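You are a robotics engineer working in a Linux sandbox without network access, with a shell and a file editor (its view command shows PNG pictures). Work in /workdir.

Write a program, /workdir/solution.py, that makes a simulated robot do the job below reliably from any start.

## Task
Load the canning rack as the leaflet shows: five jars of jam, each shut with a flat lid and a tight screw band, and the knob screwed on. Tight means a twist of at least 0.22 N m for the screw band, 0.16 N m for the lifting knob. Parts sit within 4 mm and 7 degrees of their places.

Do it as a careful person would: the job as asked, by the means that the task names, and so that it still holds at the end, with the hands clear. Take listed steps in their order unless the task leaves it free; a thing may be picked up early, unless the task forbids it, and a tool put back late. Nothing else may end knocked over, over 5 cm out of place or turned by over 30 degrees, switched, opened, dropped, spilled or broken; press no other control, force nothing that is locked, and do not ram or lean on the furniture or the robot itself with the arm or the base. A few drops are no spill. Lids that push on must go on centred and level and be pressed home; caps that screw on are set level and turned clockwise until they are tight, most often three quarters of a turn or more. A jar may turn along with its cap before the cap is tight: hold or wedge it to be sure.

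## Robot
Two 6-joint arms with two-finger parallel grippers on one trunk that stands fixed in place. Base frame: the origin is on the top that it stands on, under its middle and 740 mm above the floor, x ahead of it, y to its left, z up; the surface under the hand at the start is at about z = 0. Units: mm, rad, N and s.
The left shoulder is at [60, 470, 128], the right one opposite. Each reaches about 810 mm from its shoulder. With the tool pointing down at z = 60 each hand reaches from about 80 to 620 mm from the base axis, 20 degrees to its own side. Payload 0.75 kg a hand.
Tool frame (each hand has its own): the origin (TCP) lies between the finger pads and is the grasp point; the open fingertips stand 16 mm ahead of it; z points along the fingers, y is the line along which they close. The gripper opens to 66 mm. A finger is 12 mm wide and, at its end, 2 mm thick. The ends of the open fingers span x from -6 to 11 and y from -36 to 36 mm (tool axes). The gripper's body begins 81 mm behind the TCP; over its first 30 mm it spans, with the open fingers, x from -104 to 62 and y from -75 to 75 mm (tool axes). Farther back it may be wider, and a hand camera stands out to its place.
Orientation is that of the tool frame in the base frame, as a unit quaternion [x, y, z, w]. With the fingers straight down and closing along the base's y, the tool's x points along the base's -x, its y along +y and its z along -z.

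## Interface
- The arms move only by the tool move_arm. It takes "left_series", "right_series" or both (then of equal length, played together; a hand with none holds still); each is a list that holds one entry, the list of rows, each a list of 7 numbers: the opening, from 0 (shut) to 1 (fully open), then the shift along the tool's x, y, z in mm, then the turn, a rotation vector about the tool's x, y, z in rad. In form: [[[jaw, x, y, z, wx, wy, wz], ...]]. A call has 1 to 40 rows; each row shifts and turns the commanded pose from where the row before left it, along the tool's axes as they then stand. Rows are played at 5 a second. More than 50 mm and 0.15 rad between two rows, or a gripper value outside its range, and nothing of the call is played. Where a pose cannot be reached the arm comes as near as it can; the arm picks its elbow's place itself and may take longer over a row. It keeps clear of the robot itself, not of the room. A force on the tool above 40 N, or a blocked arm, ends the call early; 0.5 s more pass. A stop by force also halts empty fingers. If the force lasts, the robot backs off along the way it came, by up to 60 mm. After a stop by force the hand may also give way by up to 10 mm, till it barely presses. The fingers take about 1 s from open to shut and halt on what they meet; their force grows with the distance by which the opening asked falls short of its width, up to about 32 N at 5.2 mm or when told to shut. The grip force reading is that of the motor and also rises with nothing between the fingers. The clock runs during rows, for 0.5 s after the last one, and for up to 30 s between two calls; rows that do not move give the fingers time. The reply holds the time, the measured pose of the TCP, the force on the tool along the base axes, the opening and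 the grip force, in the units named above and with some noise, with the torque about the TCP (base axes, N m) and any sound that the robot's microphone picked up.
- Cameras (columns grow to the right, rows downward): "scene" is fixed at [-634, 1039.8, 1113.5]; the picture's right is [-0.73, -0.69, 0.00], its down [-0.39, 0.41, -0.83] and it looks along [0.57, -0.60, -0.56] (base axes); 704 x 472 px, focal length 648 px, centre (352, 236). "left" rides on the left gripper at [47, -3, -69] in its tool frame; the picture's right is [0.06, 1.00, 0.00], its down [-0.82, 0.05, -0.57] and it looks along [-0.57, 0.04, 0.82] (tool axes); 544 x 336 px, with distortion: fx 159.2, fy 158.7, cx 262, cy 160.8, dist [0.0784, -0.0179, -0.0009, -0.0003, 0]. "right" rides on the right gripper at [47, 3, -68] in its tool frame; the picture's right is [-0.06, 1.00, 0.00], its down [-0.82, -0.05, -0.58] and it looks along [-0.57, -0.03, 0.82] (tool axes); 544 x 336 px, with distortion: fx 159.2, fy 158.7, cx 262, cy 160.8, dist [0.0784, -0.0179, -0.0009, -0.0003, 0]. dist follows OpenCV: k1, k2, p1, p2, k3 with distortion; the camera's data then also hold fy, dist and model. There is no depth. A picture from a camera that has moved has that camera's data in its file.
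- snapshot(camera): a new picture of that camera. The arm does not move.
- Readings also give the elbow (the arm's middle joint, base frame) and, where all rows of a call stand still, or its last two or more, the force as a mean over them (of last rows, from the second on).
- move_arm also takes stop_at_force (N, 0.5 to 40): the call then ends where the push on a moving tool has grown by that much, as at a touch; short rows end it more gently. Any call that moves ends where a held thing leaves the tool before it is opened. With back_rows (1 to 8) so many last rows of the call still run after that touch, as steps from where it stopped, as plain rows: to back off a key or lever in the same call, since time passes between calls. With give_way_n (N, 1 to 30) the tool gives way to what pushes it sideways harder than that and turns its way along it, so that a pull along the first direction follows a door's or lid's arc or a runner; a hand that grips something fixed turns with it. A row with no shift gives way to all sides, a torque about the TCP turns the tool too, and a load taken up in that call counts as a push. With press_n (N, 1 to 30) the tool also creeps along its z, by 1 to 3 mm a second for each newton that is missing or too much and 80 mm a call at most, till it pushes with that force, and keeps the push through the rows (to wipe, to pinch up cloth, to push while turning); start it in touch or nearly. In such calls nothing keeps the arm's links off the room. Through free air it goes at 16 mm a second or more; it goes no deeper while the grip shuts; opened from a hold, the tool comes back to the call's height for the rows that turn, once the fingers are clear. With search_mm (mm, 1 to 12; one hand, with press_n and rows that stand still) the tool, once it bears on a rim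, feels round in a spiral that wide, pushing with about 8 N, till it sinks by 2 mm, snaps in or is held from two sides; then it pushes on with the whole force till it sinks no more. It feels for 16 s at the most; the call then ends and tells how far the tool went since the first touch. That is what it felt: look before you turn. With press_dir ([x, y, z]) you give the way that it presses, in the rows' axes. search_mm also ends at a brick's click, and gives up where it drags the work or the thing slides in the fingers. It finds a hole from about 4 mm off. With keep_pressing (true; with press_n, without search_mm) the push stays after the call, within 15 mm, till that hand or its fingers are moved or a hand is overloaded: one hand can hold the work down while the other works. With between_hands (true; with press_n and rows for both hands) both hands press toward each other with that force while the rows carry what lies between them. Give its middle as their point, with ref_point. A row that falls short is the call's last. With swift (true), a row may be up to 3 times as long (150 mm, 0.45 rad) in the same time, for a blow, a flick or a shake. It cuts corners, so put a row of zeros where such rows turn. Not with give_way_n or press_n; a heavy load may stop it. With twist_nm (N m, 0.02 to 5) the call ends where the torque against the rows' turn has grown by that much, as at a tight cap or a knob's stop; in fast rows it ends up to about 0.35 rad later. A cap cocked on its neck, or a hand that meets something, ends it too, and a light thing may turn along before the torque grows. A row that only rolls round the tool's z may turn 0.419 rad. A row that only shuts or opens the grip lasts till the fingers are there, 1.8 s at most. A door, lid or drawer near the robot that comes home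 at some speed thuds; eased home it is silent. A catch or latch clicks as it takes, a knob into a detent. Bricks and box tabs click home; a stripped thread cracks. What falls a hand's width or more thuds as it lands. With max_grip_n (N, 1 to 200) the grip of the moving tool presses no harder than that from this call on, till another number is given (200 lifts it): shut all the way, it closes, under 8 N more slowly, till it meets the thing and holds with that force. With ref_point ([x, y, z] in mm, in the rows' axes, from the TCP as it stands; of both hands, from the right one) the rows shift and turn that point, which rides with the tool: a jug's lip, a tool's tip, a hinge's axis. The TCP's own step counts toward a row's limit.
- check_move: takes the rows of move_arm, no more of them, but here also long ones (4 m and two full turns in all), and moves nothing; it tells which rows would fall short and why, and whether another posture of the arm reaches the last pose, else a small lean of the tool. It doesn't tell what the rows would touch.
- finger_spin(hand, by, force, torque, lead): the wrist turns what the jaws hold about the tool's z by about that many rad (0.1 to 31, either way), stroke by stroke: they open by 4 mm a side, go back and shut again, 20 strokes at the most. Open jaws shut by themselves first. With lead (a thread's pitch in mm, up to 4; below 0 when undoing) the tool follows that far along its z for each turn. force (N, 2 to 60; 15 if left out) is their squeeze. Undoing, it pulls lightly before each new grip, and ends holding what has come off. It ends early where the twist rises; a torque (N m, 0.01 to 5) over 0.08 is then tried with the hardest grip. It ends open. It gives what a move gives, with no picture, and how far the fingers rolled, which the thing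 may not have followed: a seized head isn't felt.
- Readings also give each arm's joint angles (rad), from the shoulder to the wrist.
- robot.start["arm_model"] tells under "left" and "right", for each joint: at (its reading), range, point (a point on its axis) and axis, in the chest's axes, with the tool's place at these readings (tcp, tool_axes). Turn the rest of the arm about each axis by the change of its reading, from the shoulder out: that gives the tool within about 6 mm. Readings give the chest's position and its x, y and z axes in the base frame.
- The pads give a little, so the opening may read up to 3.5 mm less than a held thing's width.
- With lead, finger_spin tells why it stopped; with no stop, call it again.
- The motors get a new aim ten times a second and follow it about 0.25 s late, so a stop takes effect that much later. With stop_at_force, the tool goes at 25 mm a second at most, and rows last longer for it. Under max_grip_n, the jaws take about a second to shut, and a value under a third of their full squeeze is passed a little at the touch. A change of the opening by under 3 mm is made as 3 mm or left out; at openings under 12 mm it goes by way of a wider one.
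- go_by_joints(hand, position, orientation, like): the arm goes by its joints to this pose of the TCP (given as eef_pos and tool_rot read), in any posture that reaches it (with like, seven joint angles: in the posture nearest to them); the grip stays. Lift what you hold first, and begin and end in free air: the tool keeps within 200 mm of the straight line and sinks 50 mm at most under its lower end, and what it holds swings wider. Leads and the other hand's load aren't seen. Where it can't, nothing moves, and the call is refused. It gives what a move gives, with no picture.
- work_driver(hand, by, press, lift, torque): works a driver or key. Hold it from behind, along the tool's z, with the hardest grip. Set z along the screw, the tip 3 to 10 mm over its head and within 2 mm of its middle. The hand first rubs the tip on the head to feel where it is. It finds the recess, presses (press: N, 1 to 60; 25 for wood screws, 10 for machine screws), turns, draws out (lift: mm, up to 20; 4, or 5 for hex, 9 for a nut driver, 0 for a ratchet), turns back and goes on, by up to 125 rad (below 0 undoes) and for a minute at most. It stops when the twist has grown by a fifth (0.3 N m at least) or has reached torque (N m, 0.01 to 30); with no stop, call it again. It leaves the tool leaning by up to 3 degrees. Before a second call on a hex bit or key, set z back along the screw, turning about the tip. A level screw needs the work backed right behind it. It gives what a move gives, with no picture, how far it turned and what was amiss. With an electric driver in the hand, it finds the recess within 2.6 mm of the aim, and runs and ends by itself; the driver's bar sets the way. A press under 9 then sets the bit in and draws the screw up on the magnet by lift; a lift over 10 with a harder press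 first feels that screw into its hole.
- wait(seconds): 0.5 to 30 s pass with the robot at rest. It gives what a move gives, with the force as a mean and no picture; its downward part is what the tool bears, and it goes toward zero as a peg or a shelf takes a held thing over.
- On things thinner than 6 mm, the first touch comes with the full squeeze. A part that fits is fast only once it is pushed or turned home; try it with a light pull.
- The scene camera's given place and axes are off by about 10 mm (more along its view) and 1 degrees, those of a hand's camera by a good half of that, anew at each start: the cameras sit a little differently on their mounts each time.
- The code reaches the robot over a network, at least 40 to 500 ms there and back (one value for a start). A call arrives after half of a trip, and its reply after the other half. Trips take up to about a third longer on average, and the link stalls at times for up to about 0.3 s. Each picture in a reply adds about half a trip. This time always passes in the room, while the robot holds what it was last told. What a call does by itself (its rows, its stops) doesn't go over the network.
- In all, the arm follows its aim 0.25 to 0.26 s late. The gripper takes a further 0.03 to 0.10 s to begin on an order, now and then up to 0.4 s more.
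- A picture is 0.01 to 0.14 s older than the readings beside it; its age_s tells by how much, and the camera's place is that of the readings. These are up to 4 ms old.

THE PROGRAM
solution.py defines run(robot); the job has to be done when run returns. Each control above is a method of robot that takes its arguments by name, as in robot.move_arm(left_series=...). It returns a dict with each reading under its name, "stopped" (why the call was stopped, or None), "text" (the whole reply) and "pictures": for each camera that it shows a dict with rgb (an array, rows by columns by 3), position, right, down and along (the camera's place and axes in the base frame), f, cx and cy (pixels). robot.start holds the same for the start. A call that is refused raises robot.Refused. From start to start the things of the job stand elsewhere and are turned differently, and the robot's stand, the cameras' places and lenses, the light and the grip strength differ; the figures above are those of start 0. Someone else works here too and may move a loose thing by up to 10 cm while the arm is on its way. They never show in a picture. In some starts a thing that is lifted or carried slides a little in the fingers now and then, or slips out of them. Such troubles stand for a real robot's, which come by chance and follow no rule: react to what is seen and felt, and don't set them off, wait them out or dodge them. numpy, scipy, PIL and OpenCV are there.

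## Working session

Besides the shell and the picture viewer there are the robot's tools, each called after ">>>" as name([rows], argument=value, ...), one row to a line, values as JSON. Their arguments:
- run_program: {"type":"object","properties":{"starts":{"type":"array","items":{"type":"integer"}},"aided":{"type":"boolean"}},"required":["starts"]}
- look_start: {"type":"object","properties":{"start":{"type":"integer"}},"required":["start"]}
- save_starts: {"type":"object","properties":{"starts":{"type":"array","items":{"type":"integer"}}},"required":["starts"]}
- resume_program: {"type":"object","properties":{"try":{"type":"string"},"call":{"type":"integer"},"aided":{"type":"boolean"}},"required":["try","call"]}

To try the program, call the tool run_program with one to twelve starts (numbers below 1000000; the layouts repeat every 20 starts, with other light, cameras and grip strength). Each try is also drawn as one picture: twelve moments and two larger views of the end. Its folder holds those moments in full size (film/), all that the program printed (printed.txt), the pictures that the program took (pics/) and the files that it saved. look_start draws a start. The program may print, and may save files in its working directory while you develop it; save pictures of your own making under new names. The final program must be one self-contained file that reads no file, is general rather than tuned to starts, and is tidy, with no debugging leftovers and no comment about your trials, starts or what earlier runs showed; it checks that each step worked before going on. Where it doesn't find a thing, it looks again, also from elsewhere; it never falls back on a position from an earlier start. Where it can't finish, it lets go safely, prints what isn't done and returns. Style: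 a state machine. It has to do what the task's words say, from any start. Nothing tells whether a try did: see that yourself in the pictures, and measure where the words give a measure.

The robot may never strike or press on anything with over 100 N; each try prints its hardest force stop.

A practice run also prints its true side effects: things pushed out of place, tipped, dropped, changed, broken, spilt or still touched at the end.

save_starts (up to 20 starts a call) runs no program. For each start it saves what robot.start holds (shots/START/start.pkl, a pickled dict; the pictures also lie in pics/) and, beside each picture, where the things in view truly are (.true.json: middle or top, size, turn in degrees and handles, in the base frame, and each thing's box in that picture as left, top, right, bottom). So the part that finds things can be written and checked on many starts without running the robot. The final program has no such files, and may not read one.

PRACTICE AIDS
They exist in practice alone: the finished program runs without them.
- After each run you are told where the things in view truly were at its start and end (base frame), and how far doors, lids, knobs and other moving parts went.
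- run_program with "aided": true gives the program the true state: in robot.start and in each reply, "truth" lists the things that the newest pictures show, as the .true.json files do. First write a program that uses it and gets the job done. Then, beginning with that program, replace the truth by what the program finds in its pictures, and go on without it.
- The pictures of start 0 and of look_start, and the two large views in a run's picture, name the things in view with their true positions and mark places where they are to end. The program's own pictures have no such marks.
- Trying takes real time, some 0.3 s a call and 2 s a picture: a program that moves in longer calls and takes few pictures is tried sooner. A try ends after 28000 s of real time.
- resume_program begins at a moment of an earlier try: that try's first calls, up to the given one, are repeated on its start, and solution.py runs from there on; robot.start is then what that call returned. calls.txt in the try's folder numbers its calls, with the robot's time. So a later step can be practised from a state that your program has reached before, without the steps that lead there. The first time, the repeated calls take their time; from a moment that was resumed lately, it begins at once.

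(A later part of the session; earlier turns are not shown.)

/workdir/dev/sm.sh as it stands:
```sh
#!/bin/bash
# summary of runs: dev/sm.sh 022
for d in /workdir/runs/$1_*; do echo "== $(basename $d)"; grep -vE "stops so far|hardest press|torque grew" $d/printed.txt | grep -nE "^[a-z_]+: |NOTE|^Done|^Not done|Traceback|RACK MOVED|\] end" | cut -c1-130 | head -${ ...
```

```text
start 294: the program ran to its end; ended at 1536 s after 750 calls; force stops 0; side effects: none; picture: runs/057_start294/film.png
truly, at the start (base frame, mm): canning rack middle [261.0, -72.0, 50.0], turned -97.0 degrees; canning jar middle [116.0, -250.0, 37.0], turned 138.0 degrees; flat lid middle [200.0, 102.0, 19.0], turned 89.0 degrees; canning jar middle [262.0, -251.0, 41.0], turned 90.0 degrees; flat lid middle [284.0, 99.0, 19.0], turned 89.0 degrees; canning jar middle [348.0, -251.0, 41.0], turned 90.0 degrees; flat lid middle [368.0, 97.0, 19.0], turned 89.0 degrees; canning jar middle [177.0, -338.0, 41.0], turned 90.0 degrees; flat lid middle [202.0, 183.0, 19.0], turned 89.0 degrees; canning jar middle [263.0, -337.0, 41.0], turned 90.0 degrees; flat lid middle [286.0, 181.0, 19.0], turned 89.0 degrees; screw band middle [205.0, 255.0, 16.0], turned -85.0 degrees; screw band middle [288.0, 263.0, 16.0], turned 89.0 degrees; screw band middle [395.0, 278.0, 16.0], turned 82.0 degrees; screw band middle [206.0, 347.0, 16.0], turned 89.0 degrees; screw band middle [362.0, 386.0, 14.0], turned -45.0 degrees
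truly, at the end (base frame, mm): canning rack middle [200.0, -62.0, 50.0], turned -115.0 degrees; canning jar middle [132.0, -75.0, 39.0], turned -17.0 degrees; flat lid middle [264.0, -92.0, 72.0], turned -46.0 degrees; canning jar middle [248.0, -13.0, 39.0], turned -22.0 degrees; flat lid middle [132.0, -75.0, 72.0], turned -61.0 degrees; canning jar middle [168.0, -3.0, 39.0], turned 136.0 degrees; flat lid middle [248.0, -13.0, 72.0], turned -64.0 degrees; canning jar middle [263.0, -92.0, 39.0], turned 63.0 degrees; flat lid middle [168.0, -2.0, 72.0], turned -58.0 degrees; canning jar middle [193.0, -132.0, 39.0], turned -20.0 degrees; flat lid middle [192.0, -132.0, 72.0], turned -79.0 degrees; screw band middle [193.0, -132.0, 69.0], turned 64.0 degrees; screw band middle [263.0, -92.0, 69.0], turned -165.0 degrees; screw band middle [132.0, -75.0, 69.0], turned 174.0 degrees; screw band middle [248.0, -13.0, 69.0], turned -167.0 degrees; screw band middle [168.0, -3.0, 69.0], turned 58.0 degrees
                                                                                                                                                                                                                                                                                                                                                                                                                                                                                                                                                                                                                                                                                                                                                                                                                                                                                                                                                                                                                                                                                                                                                                                                                                                                                                                                                                                                                                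                                                                                                                                                                                                                                                                                                                                                                                                                                                                                                                                                                                                                                                                                                                                                                                                                                                                                                                                                                                                                                                                                                                                                                  .

start 295: the program ran to its end; ended at 1515 s after 784 calls; force stops 0; side effects: none; picture: runs/057_start295/film.png
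truly, at the start (base frame, mm): canning rack middle [325.0, -15.0, 50.0], turned -90.0 degrees; canning jar middle [249.0, -170.0, 41.0], turned -53.0 degrees; flat lid middle [243.0, 151.0, 19.0], turned 87.0 degrees; canning jar middle [363.0, -215.0, 41.0], turned 17.0 degrees; flat lid middle [326.0, 147.0, 19.0], turned 87.0 degrees; canning jar middle [344.0, -336.0, 39.0], turned -101.0 degrees; flat lid middle [410.0, 143.0, 19.0], turned 87.0 degrees; canning jar middle [235.0, -346.0, 37.0], turned 22.0 degrees; flat lid middle [246.0, 233.0, 19.0], turned 87.0 degrees; canning jar middle [446.0, -345.0, 37.0], turned 109.0 degrees; flat lid middle [330.0, 229.0, 19.0], turned 87.0 degrees; screw band middle [250.0, 315.0, 16.0], turned 87.0 degrees; screw band middle [334.0, 311.0, 16.0], turned 87.0 degrees; screw band middle [419.0, 340.0, 16.0], turned 133.0 degrees; screw band middle [254.0, 397.0, 16.0], turned 87.0 degrees; screw band middle [338.0, 393.0, 16.0], turned 87.0 degrees
truly, at the end (base frame, mm): canning rack middle [201.0, -44.0, 50.0], turned -118.0 degrees; canning jar middle [250.0, 3.0, 39.0], turned -174.0 degrees; flat lid middle [131.0, -53.0, 72.0], turned -72.0 degrees; canning jar middle [170.0, 18.0, 39.0], turned -32.0 degrees; flat lid middle [191.0, -111.0, 72.0], turned -54.0 degrees; canning jar middle [132.0, -54.0, 39.0], turned 134.0 degrees; flat lid middle [170.0, 18.0, 72.0], turned -78.0 degrees; canning jar middle [264.0, -75.0, 39.0], turned -37.0 degrees; flat lid middle [251.0, 3.0, 72.0], turned -61.0 degrees; canning jar middle [191.0, -111.0, 39.0], turned 35.0 degrees; flat lid middle [264.0, -75.0, 72.0], turned -78.0 degrees; screw band middle [191.0, -111.0, 69.0], turned 170.0 degrees; screw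 band middle [264.0, -75.0, 69.0], turned 179.0 degrees; screw band middle [132.0, -54.0, 69.0], turned -135.0 degrees; screw band middle [250.0, 3.0, 69.0], turned -164.0 degrees; screw band middle [170.0, 18.0, 69.0], turned 171.0 degrees
                                                                                                                                                                                                                                                                                                                                                                                                                                                                                                                                                                                                                                                                                                                                                                                                                                                                                                                                                                                                                                                                                                                                                                                                                                                                                                                                                                                                                                                                                                                                                                                                                                                                                                                                                                                                                                                                                                                                                                                                                                                                                                                                                                                                                                               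                                                                                                                                                                                                                                                                                                                                                   .
```

```bash
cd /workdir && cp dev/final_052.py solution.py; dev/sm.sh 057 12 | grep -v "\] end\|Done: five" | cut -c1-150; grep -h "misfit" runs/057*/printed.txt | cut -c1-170
```

```text
== 057_start284
9:    RACK MOVED [-86.61  11.31   0.     0.     0.    -0.  ]
10:fetch_rack: the rack isn't where it was
17:    NOTE 59 stopped in row 7 (right hand): the held thing left the tool; the commanded pose is now the measured one
18:fetch_rack: the right arm stopped on its way: stopped in row 7 (right hand): the held thing left the tool; the commanded pose i
23:    RACK MOVED [-29.85 -14.13  -0.     0.     0.    -0.33]
183:place: the jar doesn't go into its place
201:inspect: the jar doesn't show in its place
== 057_start285
341:inspect: the band doesn't show in its place
== 057_start286
110:    NOTE 175 stopped in row 5 (right hand): the held thing left the tool; the commanded pose is now the measured one
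111:pick: the right arm stopped on its way: stopped in row 5 (right hand): the held thing left the tool; the commanded pose is now
130:    NOTE 198 stopped in row 11 (right hand): the held thing left the tool; the commanded pose is now the measured one
131:place: the right arm stopped on its way: stopped in row 11 (right hand): the held thing left the tool; the commanded pose is n
== 057_start287
== 057_start288
214:    NOTE 313 stopped in row 20 (left hand): the held thing left the tool; the commanded pose is now the measured one
215:place: the left arm stopped on its way: stopped in row 20 (left hand): the held thing left the tool; the commanded pose is now
227:inspect: the lid doesn't show in its place
260:find: no loose lid is to be seen within reach
266:find: no loose lid is to be seen within reach
272:find: no loose lid is to be seen within reach
278:find: no loose lid is to be seen within reach
284:find: no loose lid is to be seen within reach
290:Not done: 1 of the 5 lids aren't on.
291:Not done: 5 of the 5 bands aren't on.
292:Not done: 5 of the 5 bands aren't tight.
293:Not done: the knob isn't screwed tight.
== 057_start289
404:tighten: it found no way there; nothing moved
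== 057_start290
490:examine_knob: the knob isn't where it was seen
== 057_start291
== 057_start292
== 057_start293
449:tighten: a band didn't come tight
== 057_start294
== 057_start295
9:    RACK MOVED [-40.27  14.36   0.     0.     0.    -0.  ]
10:fetch_rack: the rack isn't where it was
    misfit [0.29 0.33 0.43 0.94 0.51 0.39 1.31 1.08 0.51 0.4 ] [ 0.87  2.44 -0.98] [-0.9  -2.48 -0.56] [-0.22 -0.06  0.21  0.3 ]
    misfit [0.32 0.17 0.42 0.32 0.23 0.26 0.43 0.36 0.09 0.51] [-0.59 -0.47  0.05] [ 0.6   0.48 -0.58] [0.02 0.25 0.19 0.32]
    misfit [0.51 0.25 0.55 0.77 0.35 0.14 0.33 0.43 0.2  0.36] [0.17 1.2  0.62] [-0.14 -1.25 -0.38] [0.34 0.1  0.46 0.37]
    misfit [0.32 0.83 0.49 0.22 0.75 1.16 0.57 0.58 0.17 0.58] [-0.03  1.27  0.17] [ 0.04 -1.26 -0.12] [-0.2   0.25 -0.02  0.1 ]
    misfit [0.27 0.37 0.52 0.49 0.41 0.36 0.36 0.3  0.11 0.3 ] [ 0.48 -1.15  0.04] [-0.49  1.15 -0.76] [ 0.02  0.04 -0.41 -0.16]
    misfit [0.26 0.44 0.65 0.44 0.22 0.19 0.74 0.4  0.38 0.38] [0.4  0.02 0.12] [-0.42 -0.02 -0.46] [ 0.16 -0.04 -0.07  0.02]
    misfit [0.26 0.17 0.29 0.55 0.24 0.2  0.63 0.89 0.32 0.47] [-0.45 -0.29  0.34] [0.45 0.32 0.43] [0.11 0.29 0.11 0.45]
    misfit [0.5  0.6  0.41 0.66 0.36 0.33 0.46 0.65 0.34 0.52] [0.19 1.64 0.14] [-0.18 -1.62 -0.11] [0.09 0.03 0.06 0.17]
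    misfit [0.17 0.34 0.38 0.84 0.09 0.31 0.23 0.51 0.27 0.34] [0.03 0.73 0.14] [-0.02 -0.77 -1.09] [-0.16  0.46  0.12  0.03]
    misfit [0.31 0.55 0.67 0.86 0.48 0.25 0.51 0.47 0.22 0.66] [-0.74 -0.37 -0.85] [ 0.73  0.4  -1.27] [ 0.13 -0.04  0.26  0.22]
    misfit [0.5  0.24 0.54 0.47 0.49 0.5  0.34 0.33 0.17 0.59] [-0.16  4.95  0.56] [ 0.19 -4.96  0.22] [-0.17  0.27  0.29  0.23]
    misfit [0.54 0.66 0.95 0.61 0.23 0.31 0.45 0.55 0.42 0.36] [ 0.35 -0.43 -0.41] [-0.37  0.43 -0.24] [-0.22  0.35 -0.12  0.14]
```

```bash
cd /workdir && grep -vE "NOTE|inch" runs/057_start288/printed.txt | awk '/\] pick lid 2/{p=1} p' | cut -c1-160 | head -70; ls runs/057_start288/film
```

```text
00_0s.png
01_42s.png
02_81s.png
03_108s.png
04_156s.png
05_226s.png
06_317s.png
07_438s.png
08_609s.png
09_718s.png
10_846s.png
11_974s.png
```

```bash
cd /workdir && ls runs | tail -15 && sed -n 195,260p runs/057_start288/printed.txt | cut -c1-220 && ls runs/057_start288/film
```

```text
055_start273
056_start274
056_start275
057_start284
057_start285
057_start286
057_start287
057_start288
057_start289
057_start290
057_start291
057_start292
057_start293
057_start294
057_start295
    rack 53 [-0.38  0.19  0.37 -0.    0.    0.  ]
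      inch [ 0.41  1.02 -0.62]
      inch [-0.82 -0.05  0.33]
      inch [ 1.   -0.37  0.73]
      inch [-1.45  0.41 -0.4 ]
      down 5.6 [0.78 0.44 4.81] [-1.8, 7.4, 1.4]
      down 2.2 [0.62 0.54 1.09] [-0.4, 4.0, 2.1]
[301] inspect lid 3 t=474
    placed [137.6 -47.   74.6] [-0.17  1.95 -0.49 -0.01  0.01] 0.40 0.99 jam 0.000
[302] plan lid 3 t=474
[302] find lid 1 t=474
    guess [378.04 187.29  20.31] [-0.01 -0.01  1.  ] 0.0 -1.52683153989788
[304] pick lid 1 t=478
    near [377.5 186.8  20.1] [0.02 0.01 1.  ] 0.99 1.00 0.0 
      inch [-0.14 -0.02 -1.34]
    at [ 0.16  1.74 -1.24] [ 0.   -0.01 -0.01]
    held [ 0.8 -0.   9.5] [ 0.  0. -1.] 0.98 was [0.8 0.  9.9] [ 0.    0.01 -1.  ] 49.0
[312] place lid 1 t=488
    carry [ 62.  49.  49.  74. 105. 105.] 0.0 [301.  60.]
    NOTE 313 stopped in row 20 (left hand): the held thing left the tool; the commanded pose is now the measured one
place: the left arm stopped on its way: stopped in row 20 (left hand): the held thing left the tool; the commanded pose is now the measured one
    TROUBLE
[313] recover lid 1 t=494
[317] inspect lid 1 t=500
    placed [252.2  18.3  73.5] [-0.95  0.6  -1.21  0.01 -0.  ] 0.72 0.10 jam 0.740
    badly [253.2  18.   69. ] [ 0.    0.24 -5.66 -0.08 -0.1 ] 0.89 0.07
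    placed [251.7  19.2  74.6] [-1.47  1.5  -0.1   0.   -0.  ] 0.66 0.19 jam 0.651
    badly [252.7  18.3  70.2] [-0.44  0.61 -4.48 -0.09 -0.08] 0.79 0.15
    placed [251.8  18.3  73.9] [-1.34  0.53 -0.8   0.01 -0.01] 0.69 0.13 jam 0.710
    badly [253.2  17.9  69.4] [ 0.    0.19 -5.28 -0.07 -0.1 ] 0.93 0.11
    placed [252.5  19.3  74.1] [-0.64  1.57 -0.55 -0.01  0.  ] 0.56 0.16 jam 0.691
    badly [252.8  19.5  76.7] [-0.38  1.76  2.04 -0.1   0.19] 0.63 0.17
inspect: the lid doesn't show in its place
    TROUBLE
[328] recover lid 1 t=514
[330] plan lid 1 t=515
[330] sight_rims lid 1 t=515
    look jar [253.   17.6  72.7] [-0.73 -0.18  0.65 -0.    0.01] 0.76 1.00
[331] plan lid 1 t=515
[331] seek lid 1 t=515
    rack 42 [0.2  0.68 0.04 0.   0.   0.  ]
    rack 58 [ 0.11 -0.01  0.59  0.    0.   -0.  ]
[335] find lid 1 t=526
    guess [466.39 104.58  17.57] [-0.    0.01  1.  ] 0.16 -0.7324985469547612
[337] pick lid 1 t=532
    near [461.7 105.1  20.4] [ 0.   -0.01  1.  ] 0.90 1.00 0.16 
      inch [ 0.62  0.23 -1.11]
      inch [-2.29  1.35 -0.57]
      inch [ 1.9  -0.83  0.05]
      inch [-0.47  0.09  0.24]
    at [0.13 0.06 0.54] [-0.    0.01  0.01]
    held [ 2.6  0.  10.9] [-0.17  0.01 -0.99] 0.85 was [ 2.4  0.  10.8] [-0.16 -0.   -0.99] 48.7
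[348] place lid 1 t=546
    carry [ 64.  50.  50.  65.  96. 106. 116.] 0.0 [325.  34.]
    held [ 2.6  0.1 12.2] [-0.12 -0.02 -0.99] 0.74 was [ 2.6  0.  10.9] [-0.17  0.01 -0.99] 48.7
    rack 41 [-0.21  0.31 -0.13 -0.   -0.    0.  ]
      inch [ 0.25  1.5  -2.02]
      inch [-0.13 -0.16 -0.08]
      down 5.6 [ 0.38 -0.9   5.83] [-1.7, 1.7, 2.7]
      down 2.2 [1.42 0.31 3.32] [-0.8, 0.4, 2.1]
[357] inspect lid 1 t=562
    placed [251.8  19.   76.5] [-1.17  1.4   1.35 -0.03 -0.02] 0.58 1.00 jam 0.000
[358] plan lid 1 t=562
[358] find lid 2 t=562
[373] find lid 2 t=601
find: no loose lid is to be seen within reach
00_0s.png
01_42s.png
02_81s.png
03_108s.png
04_156s.png
05_226s.png
06_317s.png
07_438s.png
08_609s.png
09_718s.png
10_846s.png
11_974s.png
```

```bash
cd /workdir && wc -l dev/p*.py && cat dev/p5_hand.py
```

```text
   110 dev/p1_base.py
   242 dev/p2_arm.py
   299 dev/p3_view.py
   293 dev/p4_things.py
   239 dev/p5_hand.py
  1014 dev/p6_job.py
     7 dev/pics.py
    13 dev/probe.py
  2217 total

# ---------------------------------------------------------------- a hand with its camera

ERROR_SPREAD = np.r_[np.radians([1.3, 0.5, 0.5, 3.0, 2.2, 2.5]), 3, 3, 3, 0.007, 0.007]  # of what Arm.calibrate takes
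FREE_SPAN = [(120, -200), (360, 120)]  # the corners of the stretch round the rack in which a way may bend


def box(*spans):
    return np.stack(np.meshgrid(*[np.linspace(a, b, int(np.ceil((b - a) / 12)) + 1) for a, b in spans]), -1).reshape(-1, 3)


def gripper_points(width):
    """Points of the gripper in the tool frame: fingers, rail, bracket, camera and wrist."""
    fingers = [(x, side * (width / 2 + y), 16 - h) for h in range(0, 97, 6) for side in (1, -1)
               for x in np.linspace(max(-2.3 - 0.365 * h, -28), min(7.5 + 0.2 * h, 20), 3 + h // 16)
               for y in (0.1 * h, min(2 + 0.44 * h, 34))]
    return np.vstack([fingers, box((-28, 22), (-75, 75), (-108, -81)), box((-106, -20), (-25, 25), (-140, -94)),
                      box((30, 62), (-16, 16), (-88, -57)), box((-28, 28), (-35, 35), (-230, -108))])


class Hand(Arm):
    """An arm with its camera, and the pose in the tool frame of what it holds."""

    def __init__(self, robot, side):
        super().__init__(robot, side)
        self.nominal = inv(self.tool) @ camera_pose(robot.start["pictures"][side])
        self.mount, self.cast = self.nominal, np.zeros(2)
        self.kind = self.held = self.sureness = None

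    def look(self):
        return View(self.robot.snapshot(camera=self.side)["pictures"][self.side], self.pose, self.mount, self.width, self.cast)

    def bearing(self, point):
        return heading_of(point - self.shoulder)

    def within_reach(self, pose):
        """The pose, with the fingers leant from or toward the shoulder as far as the reach needs; or None."""
        axis = np.cross(level(self.bearing(pose[:3, 3])), UP)
        for lean in (0, 0.06, -0.06, 0.12, -0.12, 0.2, -0.2, 0.3, -0.3, 0.4, -0.4, 0.5, -0.5, 0.65):
            leant = nudged(pose, np.r_[0, 0, 0, lean * axis])
            if self.posture(leant) is not None:
                return leant
        return None

    def above(self, pose, height):
        """The pose at this height, within reach."""
        high = self.within_reach(raised(pose, height - pose[2, 3]))
        if high is None:
            raise Trouble(f"the {self.side} arm can't get above {np.round(pose[:3, 3])}")
        return high

    def eased(self, pose):
        """A pose on the way, leant into easy reach where that can be done."""
        leant = self.within_reach(pose)
        return pose if leant is None else leant

    def travel(self, pose, step=45.0):
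        """To a far pose in free air, at an even height."""
        heights = np.linspace(self.pose[2, 3], pose[2, 3], 9)[1:]
        way = [self.eased(raised(stop, height - stop[2, 3])) for stop, height in zip(self.way_to(pose, 8), heights)]
        gaps = [difference(b, a) for a, b in zip([self.pose] + way, way)]
        size = max(max(np.linalg.norm(g[:3]) / step, np.linalg.norm(g[3:]) / 0.12) for g in gaps)
        self.move(*(way if size > 0.6 else way[1::2] if size > 0.25 else way[-1:]), step=step)

    def rise(self, height):
        if self.pose[2, 3] < height - 12:
            self.move(self.above(self.pose, height), settle=0)

    def fly(self, pose, height):
        """Up to the height, across, and down to the pose if that is lower."""
        self.rise(height)
        self.travel(self.above(pose, max(height, pose[2, 3])))
        if pose[2, 3] < height - 1:
            self.move(pose)

    def detours(self, way, obstacles, floor):
        """The way bent so that less of what the hand holds passes high over obstacles, the best first; last the way as it is."""
        line, t = np.array([apply(stop, self.held[:3, 3])[:2] for stop in way]), np.linspace(0, 1, len(way))[:, None]
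        sizes = np.linalg.norm(line[-1] - line[0]) * np.linspace(0, 0.7, 1000)[:, None, None]
        early, late = sizes * np.random.default_rng(0).normal(size=(2, 1000, 1, 2))
        bends = 3 * t * (1 - t) * ((1 - t) * early + t * late)
        curves, known = line + bends, np.vstack([line, FREE_SPAN])
        near = np.linalg.norm(curves[:, :, None] - obstacles[:, :2], axis=3) < obstacles[:, 2] + self.kind.width / 2 + 13
        costs = (np.linalg.norm(np.diff(curves, axis=1), axis=2) * (np.where(near, obstacles[:, 3] - floor, 0).max(2)[:, 1:].clip(0) + 14)).sum(1)
        fits = (curves >= known.min(0)) & (curves <= known.max(0)) & (np.linalg.norm(curves - self.shoulder[:2], axis=2, keepdims=True) < 660)
        better = [k for k in np.argsort(costs) if costs[k] < 0.9 * costs[0] and fits[k].all()]
        return [[shifted(stop, [*bend, 0]) for stop, bend in zip(way, bends[k])] for k in better[:5] + [0]]

    def over(self, way, obstacles, floor):
        """The way, raised no higher than the floor and the obstacles ask for the hand and what it holds."""
        sunk = 1.1 * self.kind.height  # it may slide a little
        foot = np.vstack([share * self.kind.width * RADIAL[::6] for share in (0.5, 0.2)]) - sunk * UP
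        points, needs = np.vstack([gripper_points(self.width), apply(self.held, foot)]), []
        for stop in way:
            places = apply(stop, points)
            near = np.linalg.norm(places[:, None, :2] - obstacles[:, :2], axis=2) < obstacles[:, 2] + 10
            tops = np.maximum(np.where(near, obstacles[:, 3], 0).max(1), floor)
            needs.append(stop[2, 3] + (tops + 12 - places[:, 2]).max())
        needs[0], needs[-1] = max(needs[0], way[0][2, 3]), max(needs[-1], way[-1][2, 3])
        heights = [max(need - 0.8 * apart(stop, other) for need, other in zip(needs, way)) for stop in way]
        print('    carry', np.round(heights[::3]), heights[-1] - way[-1][2, 3], way[len(way) * 2 // 3][:2, 3].round())  #dbg
        return [self.above(stop, height) for stop, height in zip(way, heights)]

    def carry(self, pose, obstacles, floor):
        """Takes what it holds to the pose or above it: gently and low, round the obstacles rather than over them.

        An obstacle is (x, y, radius, top).
        """
        gap = difference(pose, self.pose)
        way = [self.pose, *self.way_to(pose, int(max(np.linalg.norm(gap[:3]) / 13, np.linalg.norm(gap[3:]) / 0.1)) + 1)]
        for detour in self.detours(way, obstacles, floor):
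            try:
                track = self.track(self.over(detour, obstacles, floor), 24)
            except Trouble:
                continue
            return self.follow(track)
        raise Trouble(f"the {self.side} arm can't carry the {self.kind.name} to {np.round(pose[:3, 3])}")

    def line_up(self, pose, point, height, axis=UP):
        """Brings the tool over the pose, so that one of its points stands this far up the axis from its place."""
        place = apply(pose, point)
        goal = self.solve(pose, self.q + self.offsets)
        if goal is None:
            raise Trouble(f"the {self.side} arm can't reach {np.round(place)}")
        start = self.forward(self.inched(goal, point, place + (height + 10) * axis))[0]
        self.move(start, step=20, settle=3)
        if apart(self.pose, start) > 3:
            self.move(start)
        for more in (4.5, 2.5, 1.2, 0):
            off = apply(self.pose, point) - place
            if off @ axis < height - 0.5 or (more < 4 and np.linalg.norm(np.cross(off, axis)) < 0.45):
                break
            self.inch(point, place + min(height + more, off @ axis - 0.8) * axis)
            print('      inch', apply(self.pose, point) - place - (height + more) * axis)  #dbg
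            if (apply(self.pose, point) - place) @ axis > height + more + 4:
                raise Trouble(f"the {self.side} hand meets something above {np.round(place)}")

    def lower(self, pose, point, entry, beyond):
        """Down to a pose whose last stretch is a fit, and a little beyond, pressing lightly; gives how far the point is off."""
        self.line_up(pose, point, entry + 2.5)
        place = apply(pose, point)
        for height in np.linspace(entry, -beyond, int(np.clip((entry + beyond) / 3.4, 1, 3)) + 1)[1:]:
            self.inch(point, place + height * UP, free=False)
            left = apply(self.pose, point) - place
            print('      down', '%.1f' % height, left, self.reply[self.side + '_contact_force'])  #dbg
            if not 2 - beyond < left[2] < height + 2.2:
                break
        return left

    def grip(self, width, force=200):
        """Shuts the fingers on a thing of this width."""
        self.set_jaw(0, max_grip_n=force)
        if not -6 < self.width - width < 3:
            raise Trouble(f"the {self.side} fingers shut to {self.width:.0f} mm on a thing of {width:.0f} mm")

    def wring(self, twist, step):
        """Twists what the fingers grip, step by step, up to this torque about the upright; gives the share that it bore.

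        Where the fingers slip before that, the third highest reading counts.
        """
        shares = [0.0] * 3
        for _ in range(12):
            if not self.play(self.roll(step, step / 2 + 1e-6)):
                break
            about_upright = self.reply[self.side + "_moment"][2]
            print('      twist %.2f %.2f' % (self.twist, about_upright))  #dbg
            shares.append(min(self.twist, about_upright / 0.75) / twist)
            if shares[-1] > 1 or self.twist > 1.5 * twist:
                return 1.0
        return sorted(shares)[-3]

    def take(self, kind, thing, force):
        """Shuts the fingers on the thing at this pose."""
        self.grip(kind.width, force)
        self.kind, self.held, self.sureness = kind, inv(self.pose) @ thing, 0.6
        self.held[1, 3] = 0

    def let_go(self):
        """Eases the arm and opens the fingers."""
        rows = self.bear(0) + self.still(1)
        self.jaw, self.kind = 1.0, None
        self.play(rows + self.still(3))

    def holds(self):
        return self.kind is not None and 0.45 * self.kind.width < self.width < self.kind.width + 5

    def measure(self, kind, guess, spread):
        """The pose near the guess of a thing that faces the hand, whichever way that points, and how well it fits."""
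        view = self.look()
        view.tool = np.eye(4)
        seen, quality = fit_thing(kind, [view], inv(self.pose) @ guess, [spread, spread, spread / 2 + 0.3, 0.025, 0.025])
        print('    faces', difference(seen, inv(self.pose) @ guess), '%.2f' % quality)  #dbg
        return self.pose @ seen, quality

    def check_hold(self, view):
        """Measures how the thing sits in the fingers and leaves it out of the view; tells whether it shows clearly."""
        if not self.holds():
            raise Trouble(f"the {self.kind.name} slipped out of the fingers")
        own = copy(view)
        own.tool = np.eye(4)
        down = -self.held[:3, 2] * min(1.0, self.kind.height / 40)
        held, quality = fit_thing(self.kind, [own], self.held, [1.5, 0.5, 1.5, 0.015, 0.06])
        if quality < 0.75:
            fits = [fit_thing(self.kind, [own], shifted(self.held, slide * down), [4, 0.5, 4, 0.03, 0.2]) for slide in (0, 8, 16)]
            better = max(fits, key=lambda f: f[1])
            held, quality = better if better[1] > quality + 0.1 else (held, quality)
        print('    held', held[:3, 3].round(1), held[:3, 2], '%.2f' % quality, 'was', self.held[:3, 3].round(1), self.held[:3, 2], self.width)  #dbg
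        slid = np.linalg.norm(difference(held, self.held) * [1, 1, 0.7, 25, 25, 0]) > 2.5
        needed = 0.87 if self.kind in (LID, SEAL) else 0.6  # a lid has little room to slide, and its edge is easily mistaken
        if quality > (needed if slid else self.sureness):
            self.held, self.sureness = held, quality
        view.hide(view.tool @ self.held, self.kind.width / 2 + 2, self.kind.height)
        return quality > 0.55


def calibrate_arms(hands, sightings):
    """Calibrates both arms from (hand, joint readings, rack in the tool frame) of a rack at rest.

    Gives the rack's pose, and for each sighting whether it agrees with that.
    """
    roughs = [hand.forward(q)[0] @ seen for hand, q, seen in sightings]
    rough = min(roughs, key=lambda r: sum(angle(r[:3, 0], other[:3, 0]) for other in roughs))
    start = frame(rot(UP * heading_of(rough[:3, 0])), rough[:3, 3] * [1, 1, 0])

    def rack(x):
        return nudged(start, np.r_[x[:2], 0, 0, 0, x[2]])

    def misfit(x):
        for hand, errors in zip(hands, np.split(x[3:], 2)):
            hand.calibrate(errors)
        return np.concatenate([difference(hand.forward(q + hand.offsets)[0] @ seen, rack(x)) * [1, 1, 1, 250, 250, 250]
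                               for hand, q, seen in sightings])

    spread = np.r_[60, 60, 0.3, ERROR_SPREAD, ERROR_SPREAD]
    x = np.zeros(len(spread))
    for scale in (20, 3, 0.5):
        x = fit(misfit, x, spread, scale)
    print("    misfit", np.abs(misfit(x)).reshape(-1, 6).max(1), x[9:12], x[20:23], np.degrees(x[[12, 13, 23, 24]]))  #dbg
    return rack(x), np.abs(misfit(x)).reshape(-1, 6).max(1) < 3.5
```

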